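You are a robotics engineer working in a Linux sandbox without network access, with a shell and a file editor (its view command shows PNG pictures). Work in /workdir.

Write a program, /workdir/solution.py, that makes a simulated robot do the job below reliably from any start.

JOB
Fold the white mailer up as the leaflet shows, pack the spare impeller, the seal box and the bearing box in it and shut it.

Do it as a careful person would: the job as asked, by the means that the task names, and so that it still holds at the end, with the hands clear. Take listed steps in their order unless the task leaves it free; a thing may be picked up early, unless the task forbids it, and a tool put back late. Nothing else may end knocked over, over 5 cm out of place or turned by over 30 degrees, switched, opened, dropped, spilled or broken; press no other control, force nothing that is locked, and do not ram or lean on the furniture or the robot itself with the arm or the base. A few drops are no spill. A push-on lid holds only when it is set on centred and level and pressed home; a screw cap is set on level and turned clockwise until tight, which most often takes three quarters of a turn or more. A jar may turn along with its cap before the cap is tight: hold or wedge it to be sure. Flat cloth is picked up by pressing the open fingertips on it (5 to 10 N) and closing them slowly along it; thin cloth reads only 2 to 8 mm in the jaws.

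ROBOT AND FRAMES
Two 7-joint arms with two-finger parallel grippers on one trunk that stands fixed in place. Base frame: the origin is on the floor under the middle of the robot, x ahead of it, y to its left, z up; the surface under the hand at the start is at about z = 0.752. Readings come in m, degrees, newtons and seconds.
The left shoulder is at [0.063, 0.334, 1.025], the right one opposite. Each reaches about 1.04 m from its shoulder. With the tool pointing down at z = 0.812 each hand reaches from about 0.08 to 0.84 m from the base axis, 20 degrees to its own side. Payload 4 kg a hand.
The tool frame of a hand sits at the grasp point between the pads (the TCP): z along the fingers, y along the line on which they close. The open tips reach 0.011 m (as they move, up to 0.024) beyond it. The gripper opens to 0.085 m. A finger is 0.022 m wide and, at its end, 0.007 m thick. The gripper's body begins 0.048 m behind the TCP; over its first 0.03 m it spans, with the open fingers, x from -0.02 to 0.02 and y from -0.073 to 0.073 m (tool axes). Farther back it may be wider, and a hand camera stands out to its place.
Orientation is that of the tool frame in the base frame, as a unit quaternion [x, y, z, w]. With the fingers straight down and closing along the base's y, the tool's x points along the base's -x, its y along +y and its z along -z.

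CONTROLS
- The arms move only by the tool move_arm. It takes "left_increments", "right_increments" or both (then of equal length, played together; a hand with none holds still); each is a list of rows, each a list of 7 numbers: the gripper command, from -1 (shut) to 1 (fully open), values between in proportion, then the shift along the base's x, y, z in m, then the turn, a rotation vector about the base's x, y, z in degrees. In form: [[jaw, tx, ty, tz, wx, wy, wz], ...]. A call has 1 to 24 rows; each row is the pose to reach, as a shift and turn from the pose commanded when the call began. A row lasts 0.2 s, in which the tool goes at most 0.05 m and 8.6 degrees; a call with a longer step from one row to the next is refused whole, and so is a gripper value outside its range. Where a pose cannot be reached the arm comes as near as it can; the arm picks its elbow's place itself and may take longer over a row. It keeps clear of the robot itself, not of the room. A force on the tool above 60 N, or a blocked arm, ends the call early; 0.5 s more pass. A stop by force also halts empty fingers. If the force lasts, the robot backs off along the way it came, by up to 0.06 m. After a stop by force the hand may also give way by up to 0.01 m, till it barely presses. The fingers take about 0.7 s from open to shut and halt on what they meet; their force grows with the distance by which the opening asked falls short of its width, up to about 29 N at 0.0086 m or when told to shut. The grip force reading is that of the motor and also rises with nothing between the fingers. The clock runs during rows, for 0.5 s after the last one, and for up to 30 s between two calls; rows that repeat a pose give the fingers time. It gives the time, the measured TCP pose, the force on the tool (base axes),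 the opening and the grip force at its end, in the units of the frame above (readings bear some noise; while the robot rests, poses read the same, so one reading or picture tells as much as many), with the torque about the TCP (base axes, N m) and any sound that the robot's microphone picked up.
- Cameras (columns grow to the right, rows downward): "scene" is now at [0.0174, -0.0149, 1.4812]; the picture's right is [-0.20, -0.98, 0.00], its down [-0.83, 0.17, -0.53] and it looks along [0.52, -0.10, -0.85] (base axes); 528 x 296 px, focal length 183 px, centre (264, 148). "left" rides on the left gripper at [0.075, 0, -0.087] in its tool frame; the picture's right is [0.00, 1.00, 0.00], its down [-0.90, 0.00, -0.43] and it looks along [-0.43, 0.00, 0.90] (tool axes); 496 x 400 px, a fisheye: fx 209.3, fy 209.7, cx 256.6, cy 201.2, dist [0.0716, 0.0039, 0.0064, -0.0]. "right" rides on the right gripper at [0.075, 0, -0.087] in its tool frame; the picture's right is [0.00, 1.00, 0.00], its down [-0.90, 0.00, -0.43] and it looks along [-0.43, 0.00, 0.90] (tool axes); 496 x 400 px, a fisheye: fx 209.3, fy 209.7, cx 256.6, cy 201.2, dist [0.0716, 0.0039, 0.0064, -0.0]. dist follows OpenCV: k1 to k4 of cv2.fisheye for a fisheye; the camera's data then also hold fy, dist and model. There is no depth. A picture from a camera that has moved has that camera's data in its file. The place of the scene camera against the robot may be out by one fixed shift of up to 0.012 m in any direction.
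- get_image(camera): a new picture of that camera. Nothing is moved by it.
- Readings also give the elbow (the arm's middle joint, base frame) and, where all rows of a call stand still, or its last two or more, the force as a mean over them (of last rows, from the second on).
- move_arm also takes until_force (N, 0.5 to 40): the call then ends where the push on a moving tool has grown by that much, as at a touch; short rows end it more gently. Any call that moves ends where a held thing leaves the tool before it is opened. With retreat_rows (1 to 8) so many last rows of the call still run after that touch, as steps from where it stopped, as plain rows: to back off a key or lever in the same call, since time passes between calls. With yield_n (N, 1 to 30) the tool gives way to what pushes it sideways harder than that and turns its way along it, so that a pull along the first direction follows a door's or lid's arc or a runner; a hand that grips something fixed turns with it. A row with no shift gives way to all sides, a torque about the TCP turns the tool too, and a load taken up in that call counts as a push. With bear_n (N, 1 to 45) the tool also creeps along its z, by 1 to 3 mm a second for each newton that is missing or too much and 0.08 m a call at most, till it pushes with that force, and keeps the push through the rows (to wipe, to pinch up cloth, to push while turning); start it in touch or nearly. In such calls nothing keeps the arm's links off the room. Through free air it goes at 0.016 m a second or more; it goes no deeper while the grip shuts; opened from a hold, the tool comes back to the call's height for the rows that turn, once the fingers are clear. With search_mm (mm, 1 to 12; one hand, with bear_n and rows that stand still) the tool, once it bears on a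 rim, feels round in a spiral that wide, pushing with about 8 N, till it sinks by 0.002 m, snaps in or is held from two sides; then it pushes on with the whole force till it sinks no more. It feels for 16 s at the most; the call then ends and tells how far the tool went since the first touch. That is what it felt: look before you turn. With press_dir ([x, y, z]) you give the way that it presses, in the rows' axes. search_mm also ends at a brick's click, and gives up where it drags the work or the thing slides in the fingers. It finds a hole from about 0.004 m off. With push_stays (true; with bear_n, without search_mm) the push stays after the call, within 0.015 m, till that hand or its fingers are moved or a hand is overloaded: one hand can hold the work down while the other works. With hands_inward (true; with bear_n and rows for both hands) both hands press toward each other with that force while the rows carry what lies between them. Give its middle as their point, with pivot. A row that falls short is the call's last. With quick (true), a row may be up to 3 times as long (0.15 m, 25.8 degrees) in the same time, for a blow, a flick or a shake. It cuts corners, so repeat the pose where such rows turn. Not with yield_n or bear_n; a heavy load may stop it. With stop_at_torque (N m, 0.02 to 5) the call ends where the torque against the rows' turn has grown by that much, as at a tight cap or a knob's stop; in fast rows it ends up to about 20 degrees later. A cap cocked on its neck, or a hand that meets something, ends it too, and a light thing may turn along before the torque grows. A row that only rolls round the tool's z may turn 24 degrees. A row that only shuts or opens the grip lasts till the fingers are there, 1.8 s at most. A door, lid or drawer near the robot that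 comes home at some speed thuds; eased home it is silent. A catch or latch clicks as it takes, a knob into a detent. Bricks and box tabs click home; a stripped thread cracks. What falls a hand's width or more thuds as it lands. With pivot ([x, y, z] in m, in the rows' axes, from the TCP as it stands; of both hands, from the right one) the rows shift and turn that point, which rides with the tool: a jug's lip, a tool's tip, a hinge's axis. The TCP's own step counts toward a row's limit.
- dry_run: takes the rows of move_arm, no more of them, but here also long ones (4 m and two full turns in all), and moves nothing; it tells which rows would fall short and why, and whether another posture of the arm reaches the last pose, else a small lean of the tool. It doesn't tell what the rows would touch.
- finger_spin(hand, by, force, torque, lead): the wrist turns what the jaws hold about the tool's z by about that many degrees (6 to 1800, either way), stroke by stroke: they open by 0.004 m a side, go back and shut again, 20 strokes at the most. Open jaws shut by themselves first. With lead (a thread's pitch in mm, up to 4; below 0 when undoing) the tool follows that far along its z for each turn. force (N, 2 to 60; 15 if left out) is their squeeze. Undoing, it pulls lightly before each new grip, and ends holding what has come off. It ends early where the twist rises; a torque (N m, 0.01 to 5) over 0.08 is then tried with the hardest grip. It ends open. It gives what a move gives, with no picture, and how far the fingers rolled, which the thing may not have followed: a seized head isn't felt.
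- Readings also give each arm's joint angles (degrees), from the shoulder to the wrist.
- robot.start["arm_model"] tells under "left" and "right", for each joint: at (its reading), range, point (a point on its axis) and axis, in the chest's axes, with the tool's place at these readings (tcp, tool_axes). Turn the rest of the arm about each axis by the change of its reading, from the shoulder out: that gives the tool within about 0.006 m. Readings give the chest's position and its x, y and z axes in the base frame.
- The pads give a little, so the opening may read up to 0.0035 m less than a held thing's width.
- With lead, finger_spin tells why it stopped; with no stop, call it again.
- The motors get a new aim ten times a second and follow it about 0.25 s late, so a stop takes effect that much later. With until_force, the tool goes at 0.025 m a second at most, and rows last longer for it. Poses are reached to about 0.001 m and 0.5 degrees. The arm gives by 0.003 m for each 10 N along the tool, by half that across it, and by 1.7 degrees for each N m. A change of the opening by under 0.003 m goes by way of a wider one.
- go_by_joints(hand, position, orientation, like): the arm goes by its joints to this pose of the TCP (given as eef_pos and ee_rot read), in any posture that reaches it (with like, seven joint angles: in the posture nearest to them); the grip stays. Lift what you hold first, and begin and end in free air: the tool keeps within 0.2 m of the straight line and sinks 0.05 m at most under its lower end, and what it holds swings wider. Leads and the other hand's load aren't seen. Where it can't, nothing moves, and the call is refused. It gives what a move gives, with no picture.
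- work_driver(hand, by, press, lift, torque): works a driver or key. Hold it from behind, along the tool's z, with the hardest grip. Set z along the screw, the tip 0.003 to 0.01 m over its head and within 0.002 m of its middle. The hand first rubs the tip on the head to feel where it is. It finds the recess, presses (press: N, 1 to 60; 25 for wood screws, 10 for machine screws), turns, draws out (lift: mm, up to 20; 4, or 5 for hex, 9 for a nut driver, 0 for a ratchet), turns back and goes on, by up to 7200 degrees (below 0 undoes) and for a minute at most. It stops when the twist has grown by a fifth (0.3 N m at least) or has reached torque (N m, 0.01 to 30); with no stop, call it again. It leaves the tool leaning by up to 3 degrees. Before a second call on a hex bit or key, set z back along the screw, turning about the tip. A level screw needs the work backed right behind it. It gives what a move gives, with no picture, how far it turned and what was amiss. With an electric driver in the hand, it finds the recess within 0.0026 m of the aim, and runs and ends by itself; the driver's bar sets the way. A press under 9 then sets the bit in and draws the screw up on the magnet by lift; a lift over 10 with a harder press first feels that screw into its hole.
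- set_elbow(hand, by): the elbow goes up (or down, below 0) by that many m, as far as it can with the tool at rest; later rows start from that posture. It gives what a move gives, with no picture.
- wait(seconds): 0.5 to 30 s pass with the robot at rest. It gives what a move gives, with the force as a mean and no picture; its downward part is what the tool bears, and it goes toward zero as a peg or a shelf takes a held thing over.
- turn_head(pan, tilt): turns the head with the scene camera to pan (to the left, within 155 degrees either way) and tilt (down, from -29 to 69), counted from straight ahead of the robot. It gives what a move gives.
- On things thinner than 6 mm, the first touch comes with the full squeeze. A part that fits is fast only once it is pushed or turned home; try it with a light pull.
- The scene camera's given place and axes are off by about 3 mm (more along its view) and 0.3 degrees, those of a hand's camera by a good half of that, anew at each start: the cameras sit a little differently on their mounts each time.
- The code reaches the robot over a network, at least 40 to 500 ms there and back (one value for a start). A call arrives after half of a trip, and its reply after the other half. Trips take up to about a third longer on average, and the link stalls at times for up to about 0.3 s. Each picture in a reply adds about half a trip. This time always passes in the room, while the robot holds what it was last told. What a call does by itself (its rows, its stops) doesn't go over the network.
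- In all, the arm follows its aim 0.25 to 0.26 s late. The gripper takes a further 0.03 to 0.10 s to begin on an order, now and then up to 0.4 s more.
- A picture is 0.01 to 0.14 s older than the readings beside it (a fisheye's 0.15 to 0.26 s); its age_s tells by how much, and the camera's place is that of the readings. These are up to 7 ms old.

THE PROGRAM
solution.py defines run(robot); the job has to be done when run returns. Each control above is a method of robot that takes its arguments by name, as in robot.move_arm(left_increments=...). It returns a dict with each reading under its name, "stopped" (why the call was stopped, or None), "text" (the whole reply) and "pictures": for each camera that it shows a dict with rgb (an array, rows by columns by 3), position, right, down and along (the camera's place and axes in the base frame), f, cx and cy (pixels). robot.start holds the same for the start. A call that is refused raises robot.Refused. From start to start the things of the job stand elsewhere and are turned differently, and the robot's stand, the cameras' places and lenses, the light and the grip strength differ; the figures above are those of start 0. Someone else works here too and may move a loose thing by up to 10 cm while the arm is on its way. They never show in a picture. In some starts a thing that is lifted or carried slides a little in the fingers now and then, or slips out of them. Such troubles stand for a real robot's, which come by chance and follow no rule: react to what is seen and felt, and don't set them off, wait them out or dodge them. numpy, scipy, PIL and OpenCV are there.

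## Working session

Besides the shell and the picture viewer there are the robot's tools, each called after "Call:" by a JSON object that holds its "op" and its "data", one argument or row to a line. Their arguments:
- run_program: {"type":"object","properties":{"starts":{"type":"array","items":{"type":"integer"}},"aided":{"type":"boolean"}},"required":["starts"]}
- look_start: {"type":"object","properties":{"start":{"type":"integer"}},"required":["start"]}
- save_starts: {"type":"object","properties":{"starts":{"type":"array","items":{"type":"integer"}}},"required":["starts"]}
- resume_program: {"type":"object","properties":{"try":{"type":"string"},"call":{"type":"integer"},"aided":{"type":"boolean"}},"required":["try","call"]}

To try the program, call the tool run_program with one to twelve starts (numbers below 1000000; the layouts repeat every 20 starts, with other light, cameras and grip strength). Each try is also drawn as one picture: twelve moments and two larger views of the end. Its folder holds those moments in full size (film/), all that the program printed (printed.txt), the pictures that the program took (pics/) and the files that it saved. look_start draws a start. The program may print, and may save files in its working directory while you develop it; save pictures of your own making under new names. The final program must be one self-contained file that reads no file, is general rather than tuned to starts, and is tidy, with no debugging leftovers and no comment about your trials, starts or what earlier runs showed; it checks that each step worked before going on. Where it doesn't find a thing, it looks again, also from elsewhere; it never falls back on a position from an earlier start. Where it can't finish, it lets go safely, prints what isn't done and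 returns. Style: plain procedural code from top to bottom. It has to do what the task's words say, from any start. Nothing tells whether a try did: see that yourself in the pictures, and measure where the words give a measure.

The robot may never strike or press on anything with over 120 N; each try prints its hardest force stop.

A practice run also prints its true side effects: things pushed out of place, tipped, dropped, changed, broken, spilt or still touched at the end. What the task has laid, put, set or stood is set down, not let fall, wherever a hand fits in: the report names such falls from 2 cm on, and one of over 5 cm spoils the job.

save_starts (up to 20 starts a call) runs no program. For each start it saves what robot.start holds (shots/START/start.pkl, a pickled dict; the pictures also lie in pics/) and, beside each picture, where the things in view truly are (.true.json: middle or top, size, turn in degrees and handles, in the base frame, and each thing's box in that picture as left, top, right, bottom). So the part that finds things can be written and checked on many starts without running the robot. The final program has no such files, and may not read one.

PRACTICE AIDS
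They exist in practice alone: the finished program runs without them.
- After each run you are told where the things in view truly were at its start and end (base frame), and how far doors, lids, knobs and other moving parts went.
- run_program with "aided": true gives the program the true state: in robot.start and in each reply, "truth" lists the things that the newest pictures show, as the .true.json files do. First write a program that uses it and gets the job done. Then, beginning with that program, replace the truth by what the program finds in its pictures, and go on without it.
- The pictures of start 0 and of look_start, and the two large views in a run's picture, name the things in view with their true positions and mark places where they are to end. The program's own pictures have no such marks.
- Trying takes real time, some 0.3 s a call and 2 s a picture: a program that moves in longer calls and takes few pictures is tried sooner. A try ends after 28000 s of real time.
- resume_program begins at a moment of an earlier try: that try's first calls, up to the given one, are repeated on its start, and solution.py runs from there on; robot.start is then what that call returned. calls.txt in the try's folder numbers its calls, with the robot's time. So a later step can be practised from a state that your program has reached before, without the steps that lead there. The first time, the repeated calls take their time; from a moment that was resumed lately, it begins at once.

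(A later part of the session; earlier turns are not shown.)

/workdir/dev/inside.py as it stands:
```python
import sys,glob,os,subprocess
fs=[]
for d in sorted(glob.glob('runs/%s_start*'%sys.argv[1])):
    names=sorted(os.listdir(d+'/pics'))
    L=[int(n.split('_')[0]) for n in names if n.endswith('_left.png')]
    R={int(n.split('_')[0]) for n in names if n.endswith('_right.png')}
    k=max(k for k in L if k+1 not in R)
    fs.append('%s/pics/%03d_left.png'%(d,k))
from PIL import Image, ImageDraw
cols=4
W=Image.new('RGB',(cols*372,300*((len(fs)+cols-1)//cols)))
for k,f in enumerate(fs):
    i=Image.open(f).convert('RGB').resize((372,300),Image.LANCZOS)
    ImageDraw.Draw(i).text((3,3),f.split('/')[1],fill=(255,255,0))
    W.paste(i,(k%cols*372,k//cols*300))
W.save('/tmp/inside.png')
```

Call:
{"op": "run_program", "data": {
  "starts": [120,121,122,123,124,125,126,127,128,129]
}}

```text
start 120: the program ran to its end; ended at 741 s after 375 calls; force stops 0; side effects: none; picture: runs/058_start120/film.png
truly, at the start (base frame, m): white mailer middle [0.416, -0.087, 0.753], turned -97.0 degrees; spare impeller middle [0.565, 0.207, 0.76], turned -132.0 degrees; white mailer inside top [0.42, -0.088, 0.755], turned -97.0 degrees; seal box middle [0.512, -0.355, 0.76], turned 89.0 degrees; bearing box middle [0.373, -0.45, 0.76], turned 63.0 degrees; white mailer left back ear middle [0.516, 0.015, 0.753], turned to 0.0 degrees (shut 90.0, open 0.0); white mailer left inner wall middle [0.44, 0.123, 0.753], turned to 0.0 degrees (shut 90.0, open 0.0); white mailer left wall top middle [0.435, 0.084, 0.753], turned to 0.0 degrees (shut 90.0, open 0.0); white mailer left outer wall middle [0.431, 0.043, 0.753], turned to -0.0 degrees (shut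 90.0, open 0.0); white mailer left lid wing middle [0.602, 0.002, 0.753], turned to 0.0 degrees (shut 90.0, open 0.0); white mailer right inner wall middle [0.392, -0.297, 0.753], turned to 0.0 degrees (shut 90.0, open 0.0); white mailer right wall top middle [0.396, -0.258, 0.753], turned to 0.0 degrees (shut 90.0, open 0.0); white mailer back wall middle [0.504, -0.097, 0.753], turned to -0.0 degrees (shut 90.0, open 0.0); white mailer left front ear middle [0.342, 0.035, 0.753], turned to -0.0 degrees (shut 90.0, open 0.0); white mailer right outer wall middle [0.401, -0.217, 0.753], turned to -0.0 degrees (shut 90.0, open 0.0); white mailer lid middle [0.591, -0.107, 0.753], turned to -0.0 degrees (shut 90.0, open 0.0)
truly, at the end (base frame, m): white mailer right wall top middle [0.444, -0.089, 0.828], turned to 92.4 degrees (shut 90.0, open 0.0); white mailer left wall top middle [0.451, 0.091, 0.828], turned to 92.8 degrees (shut 90.0, open 0.0); white mailer right outer wall middle [0.444, -0.092, 0.791], turned to 89.6 degrees (shut 90.0, open 0.0); white mailer left outer wall middle [0.451, 0.094, 0.791], turned to 89.6 degrees (shut 90.0, open 0.0); white mailer right lid wing middle [0.447, -0.081, 0.799], turned to 90.0 degrees (shut 90.0, open 0.0); white mailer right inner wall middle [0.445, -0.085, 0.792], turned to 87.0 degrees (shut 90.0, open 0.0); white mailer left inner wall middle [0.451, 0.087, 0.792], turned to 86.6 degrees (shut 90.0, open 0.0); white mailer lid middle [0.448, 0.001, 0.826], turned to 91.6 degrees (shut 90.0, open 0.0); white mailer back wall middle [0.499, -0.001, 0.791], turned to 91.0 degrees (shut 90.0, open 0.0); white mailer tuck flap middle [0.399, 0.003, 0.79], turned to 88.0 degrees (shut 90.0, open 0.0); white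 mailer front wall middle [0.396, 0.003, 0.791], turned to 89.3 degrees (shut 90.0, open 0.0); leaflet middle [0.87, -0.061, 0.885], turned -89.0 degrees
truly, parts that move: white mailer left back ear turns from 90 (shut) to 0 (open) degrees: 0 at the start, -27.1 to 156.5 on the way, 89.5 at the end; white mailer left inner wall turns from 90 (shut) to 0 (open) degrees: 0 at the start, 0 to 111.3 on the way, 86.6 at the end; white mailer left wall top turns from 90 (shut) to 0 (open) degrees: 0 at the start, 0 to 94.4 on the way, 92.8 at the end; white mailer left outer wall turns from 90 (shut) to 0 (open) degrees: -0 at the start, -0.1 to 90.4 on the way, 89.6 at the end; white mailer left lid wing turns from 90 (shut) to 0 (open) degrees: 0 at the start, 0 to 158.7 on the way, 90.1 at the end; white mailer right inner wall turns from 90 (shut) to 0 (open) degrees: 0 at the start, 0 to 107.7 on the way, 87 at the end; white mailer right wall top turns from 90 (shut) to 0 (open) degrees: 0 at the start, 0 to 94 on the way, 92.4 at the end; white mailer back wall turns from 90 (shut) to 0 (open) degrees: -0 at the start, -0 to 147.5 on the way, 91 at the end
looking again, because stopped in row 6 (left hand): the held thing left the tool; the commanded pose is now the measured one
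the mailer is folded, packed and shut

start 121: the program ran to its end; ended at 747 s after 370 calls; force stops 0; side effects: none; picture: runs/058_start121/film.png
truly, at the start (base frame, m): white mailer middle [0.539, 0.051, 0.753], turned -72.0 degrees; spare impeller middle [0.495, 0.338, 0.76], turned 151.0 degrees; white mailer inside top [0.543, 0.053, 0.755], turned -72.0 degrees; seal box middle [0.755, -0.086, 0.76], turned -175.0 degrees; bearing box middle [0.498, -0.179, 0.76], turned -31.0 degrees; white mailer left inner wall middle [0.475, 0.253, 0.753], turned to 0.0 degrees (shut 90.0, open 0.0); white mailer left wall top middle [0.487, 0.215, 0.753], turned to 0.0 degrees (shut 90.0, open 0.0); white mailer left outer wall middle [0.5, 0.176, 0.753], turned to -0.0 degrees (shut 90.0, open 0.0); white mailer left back ear middle [0.589, 0.185, 0.753], turned to 0.0 degrees (shut 90.0, open 0.0); white mailer left front ear middle [0.422, 0.132, 0.753], turned to -0.0 degrees (shut 90.0, open 0.0); white mailer left lid wing middle [0.673, 0.209, 0.753], turned to 0.0 degrees (shut 90.0, open 0.0); white mailer right front ear middle [0.49, -0.083, 0.753], turned to -0.0 degrees (shut 90.0, open 0.0); white mailer back wall middle [0.624, 0.078, 0.753], turned to -0.0 degrees (shut 90.0, open 0.0); white mailer front wall middle [0.455, 0.025, 0.753], turned to -0.0 degrees (shut 90.0, open 0.0); white mailer right wall top middle [0.591, -0.112, 0.753], turned to 0.0 degrees (shut 90.0, open 0.0); white mailer right inner wall middle [0.603, -0.15, 0.753], turned to 0.0 degrees (shut 90.0, open 0.0)
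truly, at the end (base frame, m): white mailer right wall top middle [0.487, -0.091, 0.829], turned to 88.6 degrees (shut 90.0, open 0.0); white mailer left wall top middle [0.486, 0.09, 0.829], turned to 89.3 degrees (shut 90.0, open 0.0); white mailer right outer wall middle [0.487, -0.094, 0.791], turned to 89.6 degrees (shut 90.0, open 0.0); white mailer left outer wall middle [0.486, 0.093, 0.791], turned to 89.6 degrees (shut 90.0, open 0.0); white mailer right lid wing middle [0.49, -0.082, 0.799], turned to 90.2 degrees (shut 90.0, open 0.0); white mailer right inner wall middle [0.487, -0.087, 0.792], turned to 90.8 degrees (shut 90.0, open 0.0); white mailer left inner wall middle [0.486, 0.086, 0.792], turned to 90.2 degrees (shut 90.0, open 0.0); white mailer lid middle [0.487, 0.0, 0.826], turned to 91.6 degrees (shut 90.0, open 0.0); white mailer back wall middle [0.538, 0.0, 0.791], turned to 91.0 degrees (shut 90.0, open 0.0); white mailer tuck flap middle [0.438, -0.001, 0.79], turned to 88.0 degrees (shut 90.0, open 0.0); white mailer front wall middle [0.435, -0.001, 0.791], turned to 89.3 degrees (shut 90.0, open 0.0)
truly, parts that move: white mailer left inner wall turns from 90 (shut) to 0 (open) degrees: 0 at the start, 0 to 109.3 on the way, 90.2 at the end; white mailer left wall top turns from 90 (shut) to 0 (open) degrees: 0 at the start, 0 to 90.3 on the way, 89.3 at the end; white mailer left outer wall turns from 90 (shut) to 0 (open) degrees: -0 at the start, -0.1 to 90.3 on the way, 89.6 at the end; white mailer left back ear turns from 90 (shut) to 0 (open) degrees: 0 at the start, -24.8 to 152.7 on the way, 89.5 at the end; white mailer left front ear turns from 90 (shut) to 0 (open) degrees: -0 at the start, -27.9 to 158.5 on the way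, 89.5 at the end; white mailer left lid wing turns from 90 (shut) to 0 (open) degrees: 0 at the start, 0 to 159.3 on the way, 90.6 at the end; white mailer right front ear turns from 90 (shut) to 0 (open) degrees: -0 at the start, -27.9 to 153.6 on the way, 89.5 at the end; white mailer back wall turns from 90 (shut) to 0 (open) degrees: -0 at the start, -0 to 146.8 on the way, 91 at the end
the mailer is folded, packed and shut

start 122: the program ran to its end; ended at 635 s after 347 calls; force stops 0; side effects: none; picture: runs/058_start122/film.png
truly, at the start (base frame, m): white mailer middle [0.362, -0.067, 0.753], turned -66.0 degrees; spare impeller middle [0.325, 0.271, 0.76], turned 41.0 degrees; white mailer inside top [0.366, -0.066, 0.755], turned -66.0 degrees; seal box middle [0.332, -0.424, 0.76], turned 99.0 degrees; bearing box middle [0.429, -0.382, 0.76], turned 76.0 degrees; white mailer left lid wing middle [0.478, 0.104, 0.753], turned to 0.0 degrees (shut 90.0, open 0.0); white mailer tuck flap middle [0.6, 0.038, 0.753], turned to -0.0 degrees (shut 90.0, open 0.0); white mailer lid middle [0.524, 0.004, 0.753], turned to -0.0 degrees (shut 90.0, open 0.0); white mailer left back ear middle [0.397, 0.071, 0.753], turned to 0.0 degrees (shut 90.0, open 0.0); white mailer back wall middle [0.444, -0.031, 0.753], turned to -0.0 degrees (shut 90.0, open 0.0); white mailer right lid wing middle [0.567, -0.096, 0.753], turned to 0.0 degrees (shut 90.0, open 0.0); white mailer right inner wall middle [0.448, -0.261, 0.753], turned to 0.0 degrees (shut 90.0, open 0.0); white mailer right back ear middle [0.488, -0.135, 0.753], turned to 0.0 degrees (shut 90.0, open 0.0); white mailer right wall top middle [0.432, -0.224, 0.753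], turned to 0.0 degrees (shut 90.0, open 0.0); leaflet middle [0.809, -0.066, 0.885], turned -92.0 degrees; white mailer left outer wall middle [0.309, 0.052, 0.753], turned to -0.0 degrees (shut 90.0, open 0.0)
truly, at the end (base frame, m): white mailer middle [0.391, 0.0, 0.753], turned -90.0 degrees; white mailer right wall top middle [0.39, -0.091, 0.828], turned to 91.0 degrees (shut 90.0, open 0.0); white mailer left wall top middle [0.392, 0.09, 0.828], turned to 92.3 degrees (shut 90.0, open 0.0); white mailer right outer wall middle [0.39, -0.094, 0.791], turned to 89.6 degrees (shut 90.0, open 0.0); white mailer left outer wall middle [0.392, 0.093, 0.791], turned to 89.6 degrees (shut 90.0, open 0.0); white mailer right lid wing middle [0.393, -0.083, 0.799], turned to 89.5 degrees (shut 90.0, open 0.0); white mailer right inner wall middle [0.39, -0.087, 0.792], turned to 88.4 degrees (shut 90.0, open 0.0); white mailer left inner wall middle [0.392, 0.086, 0.792], turned to 87.1 degrees (shut 90.0, open 0.0); white mailer lid middle [0.391, 0.0, 0.826], turned to 91.6 degrees (shut 90.0, open 0.0); white mailer back wall middle [0.442, -0.001, 0.791], turned to 91.0 degrees (shut 90.0, open 0.0); white mailer tuck flap middle [0.342, 0.0, 0.79], turned to 88.0 degrees (shut 90.0, open 0.0); white mailer front wall middle [0.339, 0.0, 0.791], turned to 89.3 degrees (shut 90.0, open 0.0); leaflet middle [0.809, -0.066, 0.885], turned -92.0 degrees
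truly, parts that move: white mailer left lid wing turns from 90 (shut) to 0 (open) degrees: 0 at the start, 0 to 160.6 on the way, 90.7 at the end; white mailer tuck flap turns from 90 (shut) to 0 (open) degrees: -0 at the start, -1 to 110.8 on the way, 88 at the end; white mailer lid turns from 90 (shut) to 0 (open) degrees: -0 at the start, -30.6 to 91.6 on the way, 91.6 at the end; white mailer left back ear turns from 90 (shut) to 0 (open) degrees: 0 at the start, -27.3 to 153.8 on the way, 89.5 at the end; white mailer back wall turns from 90 (shut) to 0 (open) degrees: -0 at the start, -0 to 147.6 on the way, 91 at the end; white mailer right lid wing turns from 90 (shut) to 0 (open) degrees: 0 at the start, 0 to 157.9 on the way, 89.5 at the end; white mailer right inner wall turns from 90 (shut) to 0 (open) degrees: 0 at the start, 0 to 110.9 on the way, 88.4 at the end; white mailer right back ear turns from 90 (shut) to 0 (open) degrees: 0 at the start, -27.3 to 155.7 on the way, 89.5 at the end
the mailer is folded, packed and shut

start 123: the program ran to its end; ended at 698 s after 358 calls; force stops 0; side effects: none; picture: runs/058_start123/film.png
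truly, at the start (base frame, m): white mailer middle [0.528, 0.012, 0.753], turned -63.0 degrees; spare impeller middle [0.566, 0.364, 0.76], turned 151.0 degrees; white mailer inside top [0.532, 0.014, 0.755], turned -63.0 degrees; seal box middle [0.543, -0.288, 0.76], turned 159.0 degrees; bearing box middle [0.456, -0.238, 0.76], turned 144.0 degrees; white mailer left inner wall middle [0.433, 0.201, 0.753], turned to 0.0 degrees (shut 90.0, open 0.0); white mailer left wall top middle [0.451, 0.165, 0.753], turned to 0.0 degrees (shut 90.0, open 0.0); white mailer left back ear middle [0.556, 0.152, 0.753], turned to 0.0 degrees (shut 90.0, open 0.0); white mailer left outer wall middle [0.469, 0.129, 0.753], turned to -0.0 degrees (shut 90.0, open 0.0); white mailer right front ear middle [0.501, -0.128, 0.753], turned to -0.0 degrees (shut 90.0, open 0.0); white mailer right wall top middle [0.606, -0.141, 0.753], turned to 0.0 degrees (shut 90.0, open 0.0); white mailer left lid wing middle [0.636, 0.189, 0.753], turned to 0.0 degrees (shut 90.0, open 0.0); white mailer right inner wall middle [0.624, -0.177, 0.753], turned to 0.0 degrees (shut 90.0, open 0.0); white mailer right outer wall middle [0.587, -0.105, 0.753], turned to -0.0 degrees (shut 90.0, open 0.0); white mailer left front ear middle [0.399, 0.073, 0.753], turned to -0.0 degrees (shut 90.0, open 0.0); white mailer front wall middle [0.449, -0.028, 0.753], turned to -0.0 degrees (shut 90.0, open 0.0)
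truly, at the end (base frame, m): white mailer left wall top middle [0.48, 0.087, 0.829], turned to 87.0 degrees (shut 90.0, open 0.0); white mailer right wall top middle [0.482, -0.093, 0.829], turned to 85.1 degrees (shut 90.0, open 0.0); white mailer left outer wall middle [0.48, 0.09, 0.791], turned to 89.6 degrees (shut 90.0, open 0.0); white mailer right outer wall middle [0.482, -0.097, 0.791], turned to 89.7 degrees (shut 90.0, open 0.0); white mailer right lid wing middle [0.485, -0.085, 0.799], turned to 89.2 degrees (shut 90.0, open 0.0); white mailer left inner wall middle [0.48, 0.083, 0.792], turned to 92.4 degrees (shut 90.0, open 0.0); white mailer right inner wall middle [0.482, -0.09, 0.792], turned to 94.4 degrees (shut 90.0, open 0.0); white mailer lid middle [0.481, -0.003, 0.826], turned to 91.6 degrees (shut 90.0, open 0.0); white mailer back wall middle [0.532, -0.002, 0.791], turned to 91.0 degrees (shut 90.0, open 0.0); white mailer tuck flap middle [0.432, -0.004, 0.79], turned to 88.0 degrees (shut 90.0, open 0.0); white mailer front wall middle [0.429, -0.004, 0.791], turned to 89.3 degrees (shut 90.0, open 0.0)
truly, parts that move: white mailer left inner wall turns from 90 (shut) to 0 (open) degrees: 0 at the start, 0 to 104.4 on the way, 92.4 at the end; white mailer left wall top turns from 90 (shut) to 0 (open) degrees: 0 at the start, 0 to 88.2 on the way, 87 at the end; white mailer left back ear turns from 90 (shut) to 0 (open) degrees: 0 at the start, -22.7 to 155 on the way, 89.5 at the end; white mailer left outer wall turns from 90 (shut) to 0 (open) degrees: -0 at the start, -0.1 to 90.3 on the way, 89.6 at the end; white mailer right front ear turns from 90 (shut) to 0 (open) degrees: -0 at the start, -27.9 to 157.5 on the way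, 89.5 at the end; white mailer right wall top turns from 90 (shut) to 0 (open) degrees: 0 at the start, 0 to 88.4 on the way, 85.1 at the end; white mailer left lid wing turns from 90 (shut) to 0 (open) degrees: 0 at the start, 0 to 161.3 on the way, 91.8 at the end; white mailer right inner wall turns from 90 (shut) to 0 (open) degrees: 0 at the start, 0 to 103.6 on the way, 94.4 at the end
the mailer is folded, packed and shut

start 124: the program ran to its end; ended at 695 s after 358 calls; force stops 0; side effects: none; picture: runs/058_start124/film.png
truly, at the start (base frame, m): white mailer middle [0.562, 0.16, 0.753], turned -21.0 degrees; spare impeller middle [0.534, 0.51, 0.76], turned 127.0 degrees; white mailer inside top [0.563, 0.164, 0.755], turned -21.0 degrees; seal box middle [0.481, -0.08, 0.76], turned 17.0 degrees; bearing box middle [0.47, -0.339, 0.76], turned -28.0 degrees; white mailer left lid wing middle [0.524, 0.363, 0.753], turned to 0.0 degrees (shut 90.0, open 0.0); white mailer left back ear middle [0.489, 0.283, 0.753], turned to 0.0 degrees (shut 90.0, open 0.0); white mailer lid middle [0.626, 0.325, 0.753], turned to -0.0 degrees (shut 90.0, open 0.0); white mailer tuck flap middle [0.657, 0.403, 0.753], turned to -0.0 degrees (shut 90.0, open 0.0); white mailer back wall middle [0.594, 0.243, 0.753], turned to -0.0 degrees (shut 90.0, open 0.0); white mailer left outer wall middle [0.44, 0.208, 0.753], turned to -0.0 degrees (shut 90.0, open 0.0); white mailer left wall top middle [0.402, 0.223, 0.753], turned to -0.0 degrees (shut 90.0, open 0.0); white mailer left inner wall middle [0.365, 0.237, 0.753], turned to -0.0 degrees (shut 90.0, open 0.0); white mailer front wall middle [0.53, 0.078, 0.753], turned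 to -0.0 degrees (shut 90.0, open 0.0); white mailer right lid wing middle [0.728, 0.284, 0.753], turned to 0.0 degrees (shut 90.0, open 0.0); white mailer left front ear middle [0.425, 0.12, 0.753], turned to -0.0 degrees (shut 90.0, open 0.0)
truly, at the end (base frame, m): white mailer left wall top middle [0.478, 0.093, 0.828], turned to 92.5 degrees (shut 90.0, open 0.0); white mailer right wall top middle [0.477, -0.088, 0.828], turned to 91.8 degrees (shut 90.0, open 0.0); white mailer right outer wall middle [0.477, -0.091, 0.791], turned to 89.6 degrees (shut 90.0, open 0.0); white mailer left outer wall middle [0.478, 0.096, 0.791], turned to 89.6 degrees (shut 90.0, open 0.0); white mailer right lid wing middle [0.48, -0.08, 0.799], turned to 89.2 degrees (shut 90.0, open 0.0); white mailer right inner wall middle [0.477, -0.084, 0.792], turned to 87.7 degrees (shut 90.0, open 0.0); white mailer left inner wall middle [0.478, 0.089, 0.792], turned to 86.9 degrees (shut 90.0, open 0.0); white mailer lid middle [0.478, 0.002, 0.826], turned to 91.6 degrees (shut 90.0, open 0.0); white mailer back wall middle [0.528, 0.002, 0.791], turned to 91.0 degrees (shut 90.0, open 0.0); white mailer tuck flap middle [0.429, 0.003, 0.79], turned to 88.0 degrees (shut 90.0, open 0.0); white mailer front wall middle [0.426, 0.003, 0.791], turned to 89.3 degrees (shut 90.0, open 0.0); leaflet middle [0.943, 0.082, 0.885], turned -96.0 degrees
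truly, parts that move: white mailer left lid wing turns from 90 (shut) to 0 (open) degrees: 0 at the start, 0 to 159.3 on the way, 90 at the end; white mailer left back ear turns from 90 (shut) to 0 (open) degrees: 0 at the start, -27.8 to 155.1 on the way, 89.5 at the end; white mailer lid turns from 90 (shut) to 0 (open) degrees: -0 at the start, -31.5 to 91.6 on the way, 91.6 at the end; white mailer tuck flap turns from 90 (shut) to 0 (open) degrees: -0 at the start, -0.9 to 111.4 on the way, 88 at the end; white mailer back wall turns from 90 (shut) to 0 (open) degrees: -0 at the start, -0 to 147.7 on the way, 91 at the end; white mailer left outer wall turns from 90 (shut) to 0 (open) degrees: -0 at the start, -0.1 to 90.3 on the way, 89.6 at the end; white mailer left wall top turns from 90 (shut) to 0 (open) degrees: -0 at the start, -0 to 94.1 on the way, 92.5 at the end; white mailer left inner wall turns from 90 (shut) to 0 (open) degrees: -0 at the start, -0 to 110.7 on the way, 86.9 at the end
the mailer is folded, packed and shut

start 125: the program ran to its end; ended at 750 s after 371 calls; force stops 0; side effects: none; picture: runs/058_start125/film.png
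truly, at the start (base frame, m): white mailer middle [0.42, -0.129, 0.753], turned -58.0 degrees; spare impeller middle [0.445, 0.202, 0.76], turned -105.0 degrees; white mailer inside top [0.424, -0.127, 0.755], turned -58.0 degrees; seal box middle [0.374, -0.418, 0.76], turned 137.0 degrees; bearing box middle [0.517, -0.461, 0.76], turned 147.0 degrees; white mailer left outer wall middle [0.35, -0.019, 0.753], turned to -0.0 degrees (shut 90.0, open 0.0); white mailer left wall top middle [0.328, 0.016, 0.753], turned to 0.0 degrees (shut 90.0, open 0.0); white mailer left back ear middle [0.434, 0.013, 0.753], turned to 0.0 degrees (shut 90.0, open 0.0); white mailer left inner wall middle [0.307, 0.05, 0.753], turned to 0.0 degrees (shut 90.0, open 0.0); white mailer left front ear middle [0.286, -0.081, 0.753], turned to -0.0 degrees (shut 90.0, open 0.0); white mailer back wall middle [0.496, -0.082, 0.753], turned to -0.0 degrees (shut 90.0, open 0.0); white mailer front wall middle [0.345, -0.177, 0.753], turned to -0.0 degrees (shut 90.0, open 0.0); white mailer left lid wing middle [0.51, 0.057, 0.753], turned to 0.0 degrees (shut 90.0, open 0.0); white mailer lid middle [0.569, -0.035, 0.753], turned to -0.0 degrees (shut 90.0, open 0.0); white mailer right back ear middle [0.554, -0.178, 0.753], turned to 0.0 degrees (shut 90.0, open 0.0); white mailer right outer wall middle [0.49, -0.24, 0.753], turned to -0.0 degrees (shut 90.0, open 0.0)
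truly, at the end (base frame, m): white mailer middle [0.444, -0.002, 0.753], turned -90.0 degrees; white mailer left wall top middle [0.444, 0.088, 0.828], turned to 93.0 degrees (shut 90.0, open 0.0); white mailer right wall top middle [0.445, -0.092, 0.828], turned to 91.8 degrees (shut 90.0, open 0.0); white mailer left outer wall middle [0.444, 0.092, 0.791], turned to 89.6 degrees (shut 90.0, open 0.0); white mailer right outer wall middle [0.445, -0.096, 0.791], turned to 89.6 degrees (shut 90.0, open 0.0); white mailer right lid wing middle [0.447, -0.084, 0.799], turned to 89.2 degrees (shut 90.0, open 0.0); white mailer left inner wall middle [0.444, 0.084, 0.792], turned to 86.4 degrees (shut 90.0, open 0.0); white mailer right inner wall middle [0.445, -0.088, 0.792], turned to 87.7 degrees (shut 90.0, open 0.0); white mailer lid middle [0.445, -0.002, 0.826], turned to 91.6 degrees (shut 90.0, open 0.0); white mailer back wall middle [0.495, -0.002, 0.791], turned to 91.0 degrees (shut 90.0, open 0.0); white mailer tuck flap middle [0.395, -0.002, 0.79], turned to 88.0 degrees (shut 90.0, open 0.0); white mailer front wall middle [0.392, -0.002, 0.791], turned to 89.3 degrees (shut 90.0, open 0.0); leaflet middle [0.858, -0.096, 0.885], turned -91.0 degrees
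truly, parts that move: white mailer left outer wall turns from 90 (shut) to 0 (open) degrees: -0 at the start, -0.1 to 90.4 on the way, 89.6 at the end; white mailer left wall top turns from 90 (shut) to 0 (open) degrees: 0 at the start, 0 to 94.6 on the way, 93 at the end; white mailer left back ear turns from 90 (shut) to 0 (open) degrees: 0 at the start, -27.4 to 152.8 on the way, 89.5 at the end; white mailer left inner wall turns from 90 (shut) to 0 (open) degrees: 0 at the start, 0 to 101.4 on the way, 86.4 at the end; white mailer left front ear turns from 90 (shut) to 0 (open) degrees: -0 at the start, -27.4 to 157.7 on the way, 89.5 at the end; white mailer back wall turns from 90 (shut) to 0 (open) degrees: -0 at the start, -0 to 147.6 on the way, 91 at the end; white mailer front wall turns from 90 (shut) to 0 (open) degrees: -0 at the start, -0 to 146.5 on the way, 89.3 at the end; white mailer left lid wing turns from 90 (shut) to 0 (open) degrees: 0 at the start, 0 to 158.9 on the way, 91.3 at the end
looking again, because stopped in row 2 (left hand): the held thing left the tool; the commanded pose is now the measured one
the mailer is folded, packed and shut

start 126: the program ran to its end; ended at 956 s after 428 calls; force stops 0; side effects: none; picture: runs/058_start126/film.png
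truly, at the start (base frame, m): white mailer middle [0.564, -0.017, 0.753], turned 110.0 degrees; spare impeller middle [0.407, 0.263, 0.76], turned -16.0 degrees; white mailer inside top [0.56, -0.018, 0.755], turned 110.0 degrees; seal box middle [0.532, -0.24, 0.76], turned -73.0 degrees; bearing box middle [0.368, -0.459, 0.76], turned -179.0 degrees; white mailer right outer wall middle [0.518, 0.106, 0.753], turned to -0.0 degrees (shut 90.0, open 0.0); white mailer right wall top middle [0.504, 0.144, 0.753], turned to 0.0 degrees (shut 90.0, open 0.0); white mailer right front ear middle [0.607, 0.119, 0.753], turned to -0.0 degrees (shut 90.0, open 0.0); white mailer right inner wall middle [0.49, 0.181, 0.753], turned to 0.0 degrees (shut 90.0, open 0.0); white mailer right back ear middle [0.443, 0.058, 0.753], turned to 0.0 degrees (shut 90.0, open 0.0); white mailer front wall middle [0.647, 0.014, 0.753], turned to -0.0 degrees (shut 90.0, open 0.0); white mailer left lid wing middle [0.438, -0.181, 0.753], turned to 0.0 degrees (shut 90.0, open 0.0); white mailer back wall middle [0.48, -0.048, 0.753], turned to -0.0 degrees (shut 90.0, open 0.0); white mailer left back ear middle [0.521, -0.153, 0.753], turned to 0.0 degrees (shut 90.0, open 0.0); white mailer right lid wing middle [0.361, 0.025, 0.753], turned to 0.0 degrees (shut 90.0, open 0.0); white mailer left inner wall middle [0.637, -0.216, 0.753], turned to 0.0 degrees (shut 90.0, open 0.0)
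truly, at the end (base frame, m): white mailer middle [0.451, 0.001, 0.753], turned -95.0 degrees; white mailer left wall top middle [0.458, 0.091, 0.828], turned to 91.5 degrees (shut 90.0, open 0.0); white mailer right wall top middle [0.444, -0.089, 0.829], turned to 90.3 degrees (shut 90.0, open 0.0); white mailer left outer wall middle [0.458, 0.095, 0.791], turned to 89.6 degrees (shut 90.0, open 0.0); white mailer right outer wall middle [0.444, -0.092, 0.791], turned to 89.6 degrees (shut 90.0, open 0.0); white mailer right lid wing middle [0.447, -0.08, 0.799], turned to 90.9 degrees (shut 90.0, open 0.0); white mailer left inner wall middle [0.458, 0.087, 0.792], turned to 88.0 degrees (shut 90.0, open 0.0); white mailer right inner wall middle [0.444, -0.085, 0.792], turned to 89.1 degrees (shut 90.0, open 0.0); white mailer lid middle [0.451, 0.001, 0.826], turned to 91.6 degrees (shut 90.0, open 0.0); white mailer back wall middle [0.502, -0.003, 0.791], turned to 91.0 degrees (shut 90.0, open 0.0); white mailer tuck flap middle [0.402, 0.005, 0.79], turned to 88.0 degrees (shut 90.0, open 0.0); white mailer front wall middle [0.399, 0.005, 0.791], turned to 89.3 degrees (shut 90.0, open 0.0); leaflet middle [0.858, -0.047, 0.885], turned -88.0 degrees
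truly, parts that move: white mailer right outer wall turns from 90 (shut) to 0 (open) degrees: -0 at the start, -0 to 90.4 on the way, 89.6 at the end; white mailer right wall top turns from 90 (shut) to 0 (open) degrees: 0 at the start, 0 to 92.3 on the way, 90.3 at the end; white mailer right front ear turns from 90 (shut) to 0 (open) degrees: -0 at the start, -27.9 to 155.2 on the way, 89.5 at the end; white mailer right inner wall turns from 90 (shut) to 0 (open) degrees: 0 at the start, 0 to 108.8 on the way, 89.1 at the end; white mailer right back ear turns from 90 (shut) to 0 (open) degrees: 0 at the start, -27.8 to 154.1 on the way, 89.5 at the end; white mailer front wall turns from 90 (shut) to 0 (open) degrees: -0 at the start, -0 to 147.3 on the way, 89.3 at the end; white mailer left lid wing turns from 90 (shut) to 0 (open) degrees: 0 at the start, 0 to 158.4 on the way, 90.8 at the end; white mailer back wall turns from 90 (shut) to 0 (open) degrees: -0 at the start, -0 to 148 on the way, 91 at the end
looking again, because the seal box is not in the middle of the fingers
looking again, because stopped in row 16 (right hand): the held thing left the tool; the commanded pose is now the measured one
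the mailer is folded, packed and shut

start 127: the program ran to its end; ended at 725 s after 374 calls; force stops 0; side effects: none; picture: runs/058_start127/film.png
truly, at the start (base frame, m): white mailer middle [0.448, 0.058, 0.753], turned -119.0 degrees; spare impeller middle [0.394, 0.364, 0.76], turned -167.0 degrees; white mailer inside top [0.451, 0.057, 0.755], turned -119.0 degrees; seal box middle [0.401, -0.405, 0.76], turned -67.0 degrees; bearing box middle [0.473, -0.311, 0.76], turned 95.0 degrees; white mailer left wall top middle [0.531, 0.209, 0.753], turned to 0.0 degrees (shut 90.0, open 0.0); white mailer left outer wall middle [0.511, 0.173, 0.753], turned to -0.0 degrees (shut 90.0, open 0.0); white mailer left inner wall middle [0.55, 0.244, 0.753], turned to 0.0 degrees (shut 90.0, open 0.0); white mailer left front ear middle [0.426, 0.2, 0.753], turned to -0.0 degrees (shut 90.0, open 0.0); white mailer right lid wing middle [0.548, -0.122, 0.753], turned to 0.0 degrees (shut 90.0, open 0.0); white mailer left back ear middle [0.579, 0.115, 0.753], turned to 0.0 degrees (shut 90.0, open 0.0); white mailer right back ear middle [0.47, -0.083, 0.753], turned to 0.0 degrees (shut 90.0, open 0.0); white mailer right inner wall middle [0.345, -0.127, 0.753], turned to 0.0 degrees (shut 90.0, open 0.0); white mailer right wall top middle [0.365, -0.092, 0.753], turned to 0.0 degrees (shut 90.0, open 0.0); white mailer front wall middle [0.37, 0.101, 0.753], turned to -0.0 degrees (shut 90.0, open 0.0); white mailer right outer wall middle [0.384, -0.056, 0.753], turned to -0.0 degrees (shut 90.0, open 0.0)
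truly, at the end (base frame, m): white mailer left wall top middle [0.449, 0.088, 0.828], turned to 90.8 degrees (shut 90.0, open 0.0); white mailer right wall top middle [0.442, -0.093, 0.829], turned to 90.0 degrees (shut 90.0, open 0.0); white mailer left outer wall middle [0.449, 0.091, 0.791], turned to 89.6 degrees (shut 90.0, open 0.0); white mailer right outer wall middle [0.442, -0.096, 0.791], turned to 89.6 degrees (shut 90.0, open 0.0); white mailer right lid wing middle [0.445, -0.085, 0.799], turned to 89.7 degrees (shut 90.0, open 0.0); white mailer left inner wall middle [0.449, 0.084, 0.792], turned to 88.6 degrees (shut 90.0, open 0.0); white mailer right inner wall middle [0.442, -0.089, 0.792], turned to 89.5 degrees (shut 90.0, open 0.0); white mailer lid middle [0.446, -0.003, 0.826], turned to 91.6 degrees (shut 90.0, open 0.0); white mailer back wall middle [0.496, -0.004, 0.791], turned to 91.0 degrees (shut 90.0, open 0.0); white mailer tuck flap middle [0.397, -0.001, 0.79], turned to 88.0 degrees (shut 90.0, open 0.0); white mailer front wall middle [0.394, 0.0, 0.791], turned to 89.3 degrees (shut 90.0, open 0.0); leaflet middle [0.853, 0.058, 0.885], turned -87.0 degrees
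truly, parts that move: white mailer left wall top turns from 90 (shut) to 0 (open) degrees: 0 at the start, 0 to 92.3 on the way, 90.8 at the end; white mailer left outer wall turns from 90 (shut) to 0 (open) degrees: -0 at the start, -0.1 to 90.3 on the way, 89.6 at the end; white mailer left inner wall turns from 90 (shut) to 0 (open) degrees: 0 at the start, 0 to 110.9 on the way, 88.6 at the end; white mailer left front ear turns from 90 (shut) to 0 (open) degrees: -0 at the start, -28.2 to 157.2 on the way, 89.5 at the end; white mailer right lid wing turns from 90 (shut) to 0 (open) degrees: 0 at the start, 0 to 158.3 on the way, 89.7 at the end; white mailer left back ear turns from 90 (shut) to 0 (open) degrees: 0 at the start, -26.9 to 152.1 on the way, 89.5 at the end; white mailer right back ear turns from 90 (shut) to 0 (open) degrees: 0 at the start, -26.9 to 156.1 on the way, 89.5 at the end; white mailer right inner wall turns from 90 (shut) to 0 (open) degrees: 0 at the start, -0.1 to 102.7 on the way, 89.5 at the end
looking again, because the card is not in the fingers
the mailer is folded, packed and shut

start 128: the program ran to its end; ended at 672 s after 356 calls; force stops 0; side effects: none; picture: runs/058_start128/film.png
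truly, at the start (base frame, m): white mailer middle [0.5, 0.117, 0.753], turned -143.0 degrees; spare impeller middle [0.524, 0.335, 0.76], turned 160.0 degrees; white mailer inside top [0.502, 0.113, 0.755], turned -143.0 degrees; seal box middle [0.558, -0.285, 0.76], turned -109.0 degrees; bearing box middle [0.481, -0.223, 0.76], turned 122.0 degrees; white mailer left front ear middle [0.537, 0.254, 0.753], turned to -0.0 degrees (shut 90.0, open 0.0); white mailer front wall middle [0.447, 0.187, 0.753], turned to -0.0 degrees (shut 90.0, open 0.0); white mailer left outer wall middle [0.605, 0.196, 0.753], turned to -0.0 degrees (shut 90.0, open 0.0); white mailer left wall top middle [0.637, 0.22, 0.753], turned to 0.0 degrees (shut 90.0, open 0.0); white mailer right lid wing middle [0.518, -0.089, 0.753], turned to 0.0 degrees (shut 90.0, open 0.0); white mailer left back ear middle [0.643, 0.115, 0.753], turned to 0.0 degrees (shut 90.0, open 0.0); white mailer back wall middle [0.554, 0.045, 0.753], turned to -0.0 degrees (shut 90.0, open 0.0); white mailer right front ear middle [0.357, 0.118, 0.753], turned to -0.0 degrees (shut 90.0, open 0.0); white mailer left inner wall middle [0.669, 0.244, 0.753], turned to 0.0 degrees (shut 90.0, open 0.0); white mailer right back ear middle [0.463, -0.021, 0.753], turned to 0.0 degrees (shut 90.0, open 0.0); white mailer right outer wall middle [0.395, 0.038, 0.753], turned to -0.0 degrees (shut 90.0, open 0.0)
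truly, at the end (base frame, m): white mailer middle [0.427, 0.003, 0.753], turned -94.0 degrees; white mailer right wall top middle [0.42, -0.087, 0.828], turned to 93.0 degrees (shut 90.0, open 0.0); white mailer left wall top middle [0.433, 0.093, 0.828], turned to 93.6 degrees (shut 90.0, open 0.0); white mailer right outer wall middle [0.42, -0.09, 0.791], turned to 89.6 degrees (shut 90.0, open 0.0); white mailer left outer wall middle [0.433, 0.096, 0.791], turned to 89.7 degrees (shut 90.0, open 0.0); white mailer right lid wing middle [0.424, -0.079, 0.799], turned to 89.7 degrees (shut 90.0, open 0.0); white mailer right inner wall middle [0.421, -0.083, 0.792], turned to 86.4 degrees (shut 90.0, open 0.0); white mailer left inner wall middle [0.433, 0.089, 0.791], turned to 85.8 degrees (shut 90.0, open 0.0); white mailer left front ear middle [0.403, 0.095, 0.79], turned to 89.4 degrees (shut 90.0, open 0.0); white mailer lid middle [0.427, 0.003, 0.826], turned to 91.6 degrees (shut 90.0, open 0.0); white mailer back wall middle [0.477, -0.001, 0.791], turned to 91.0 degrees (shut 90.0, open 0.0); white mailer tuck flap middle [0.378, 0.006, 0.79], turned to 88.0 degrees (shut 90.0, open 0.0); white mailer front wall middle [0.374, 0.007, 0.791], turned to 88.1 degrees (shut 90.0, open 0.0)
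truly, parts that move: white mailer left front ear turns from 90 (shut) to 0 (open) degrees: -0 at the start, -26.8 to 156.5 on the way, 89.4 at the end; white mailer front wall turns from 90 (shut) to 0 (open) degrees: -0 at the start, -1.3 to 146.3 on the way, 88.1 at the end; white mailer left outer wall turns from 90 (shut) to 0 (open) degrees: -0 at the start, -0.1 to 90.3 on the way, 89.7 at the end; white mailer left wall top turns from 90 (shut) to 0 (open) degrees: 0 at the start, 0 to 95 on the way, 93.6 at the end; white mailer right lid wing turns from 90 (shut) to 0 (open) degrees: 0 at the start, 0 to 158.5 on the way, 89.7 at the end; white mailer left back ear turns from 90 (shut) to 0 (open) degrees: 0 at the start, -27.2 to 155.4 on the way, 89.5 at the end; white mailer back wall turns from 90 (shut) to 0 (open) degrees: -0 at the start, -0 to 147.6 on the way, 91 at the end; white mailer right front ear turns from 90 (shut) to 0 (open) degrees: -0 at the start, -26.8 to 155.4 on the way, 89.4 at the end
the mailer is folded, packed and shut

start 129: the program ran to its end; ended at 640 s after 345 calls; force stops 0; side effects: none; picture: runs/058_start129/film.png
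truly, at the start (base frame, m): white mailer middle [0.511, -0.027, 0.753], turned -113.0 degrees; spare impeller middle [0.512, 0.314, 0.76], turned 11.0 degrees; white mailer inside top [0.515, -0.028, 0.755], turned -113.0 degrees; seal box middle [0.674, -0.404, 0.76], turned 154.0 degrees; bearing box middle [0.405, -0.321, 0.76], turned 145.0 degrees; white mailer right inner wall middle [0.429, -0.222, 0.753], turned to 0.0 degrees (shut 90.0, open 0.0); white mailer left front ear middle [0.474, 0.111, 0.753], turned to -0.0 degrees (shut 90.0, open 0.0); white mailer right wall top middle [0.445, -0.185, 0.753], turned to 0.0 degrees (shut 90.0, open 0.0); white mailer right back ear middle [0.548, -0.165, 0.753], turned to 0.0 degrees (shut 90.0, open 0.0); white mailer front wall middle [0.43, 0.007, 0.753], turned to -0.0 degrees (shut 90.0, open 0.0); white mailer right outer wall middle [0.461, -0.148, 0.753], turned to -0.0 degrees (shut 90.0, open 0.0); white mailer left outer wall middle [0.562, 0.094, 0.753], turned to -0.0 degrees (shut 90.0, open 0.0); white mailer right lid wing middle [0.631, -0.196, 0.753], turned to 0.0 degrees (shut 90.0, open 0.0); white mailer left wall top middle [0.578, 0.132, 0.753], turned to 0.0 degrees (shut 90.0, open 0.0); white mailer left inner wall middle [0.593, 0.168, 0.753], turned to 0.0 degrees (shut 90.0, open 0.0); white mailer left back ear middle [0.636, 0.043, 0.753], turned to 0.0 degrees (shut 90.0, open 0.0)
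truly, at the end (base frame, m): white mailer left wall top middle [0.433, 0.095, 0.828], turned to 91.5 degrees (shut 90.0, open 0.0); white mailer right wall top middle [0.423, -0.085, 0.828], turned to 91.2 degrees (shut 90.0, open 0.0); white mailer left outer wall middle [0.433, 0.098, 0.791], turned to 89.6 degrees (shut 90.0, open 0.0); white mailer right outer wall middle [0.423, -0.089, 0.791], turned to 89.6 degrees (shut 90.0, open 0.0); white mailer right lid wing middle [0.426, -0.077, 0.799], turned to 89.4 degrees (shut 90.0, open 0.0); white mailer left inner wall middle [0.433, 0.091, 0.792], turned to 87.9 degrees (shut 90.0, open 0.0); white mailer right inner wall middle [0.424, -0.081, 0.792], turned to 88.2 degrees (shut 90.0, open 0.0); white mailer lid middle [0.429, 0.005, 0.826], turned to 91.6 degrees (shut 90.0, open 0.0); white mailer back wall middle [0.479, 0.002, 0.791], turned to 91.0 degrees (shut 90.0, open 0.0); white mailer tuck flap middle [0.379, 0.008, 0.79], turned to 88.0 degrees (shut 90.0, open 0.0); white mailer front wall middle [0.376, 0.008, 0.791], turned to 89.3 degrees (shut 90.0, open 0.0)
truly, parts that move: white mailer right inner wall turns from 90 (shut) to 0 (open) degrees: 0 at the start, 0 to 110.3 on the way, 88.2 at the end; white mailer left front ear turns from 90 (shut) to 0 (open) degrees: -0 at the start, -39.4 to 159 on the way, 89.5 at the end; white mailer right wall top turns from 90 (shut) to 0 (open) degrees: 0 at the start, 0 to 92.9 on the way, 91.2 at the end; white mailer right back ear turns from 90 (shut) to 0 (open) degrees: 0 at the start, -26.3 to 155.3 on the way, 89.5 at the end; white mailer front wall turns from 90 (shut) to 0 (open) degrees: -0 at the start, -0.5 to 149.9 on the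 way, 89.3 at the end; white mailer right outer wall turns from 90 (shut) to 0 (open) degrees: -0 at the start, -0 to 90.3 on the way, 89.6 at the end; white mailer left outer wall turns from 90 (shut) to 0 (open) degrees: -0 at the start, -0.1 to 90.3 on the way, 89.6 at the end; white mailer right lid wing turns from 90 (shut) to 0 (open) degrees: 0 at the start, 0 to 157.9 on the way, 89.4 at the end
the mailer is folded, packed and shut
```

```bash
cd /workdir && cp solution.py dev/final_v2.py && python3 dev/inside.py 058
```

```text
(no output)
```

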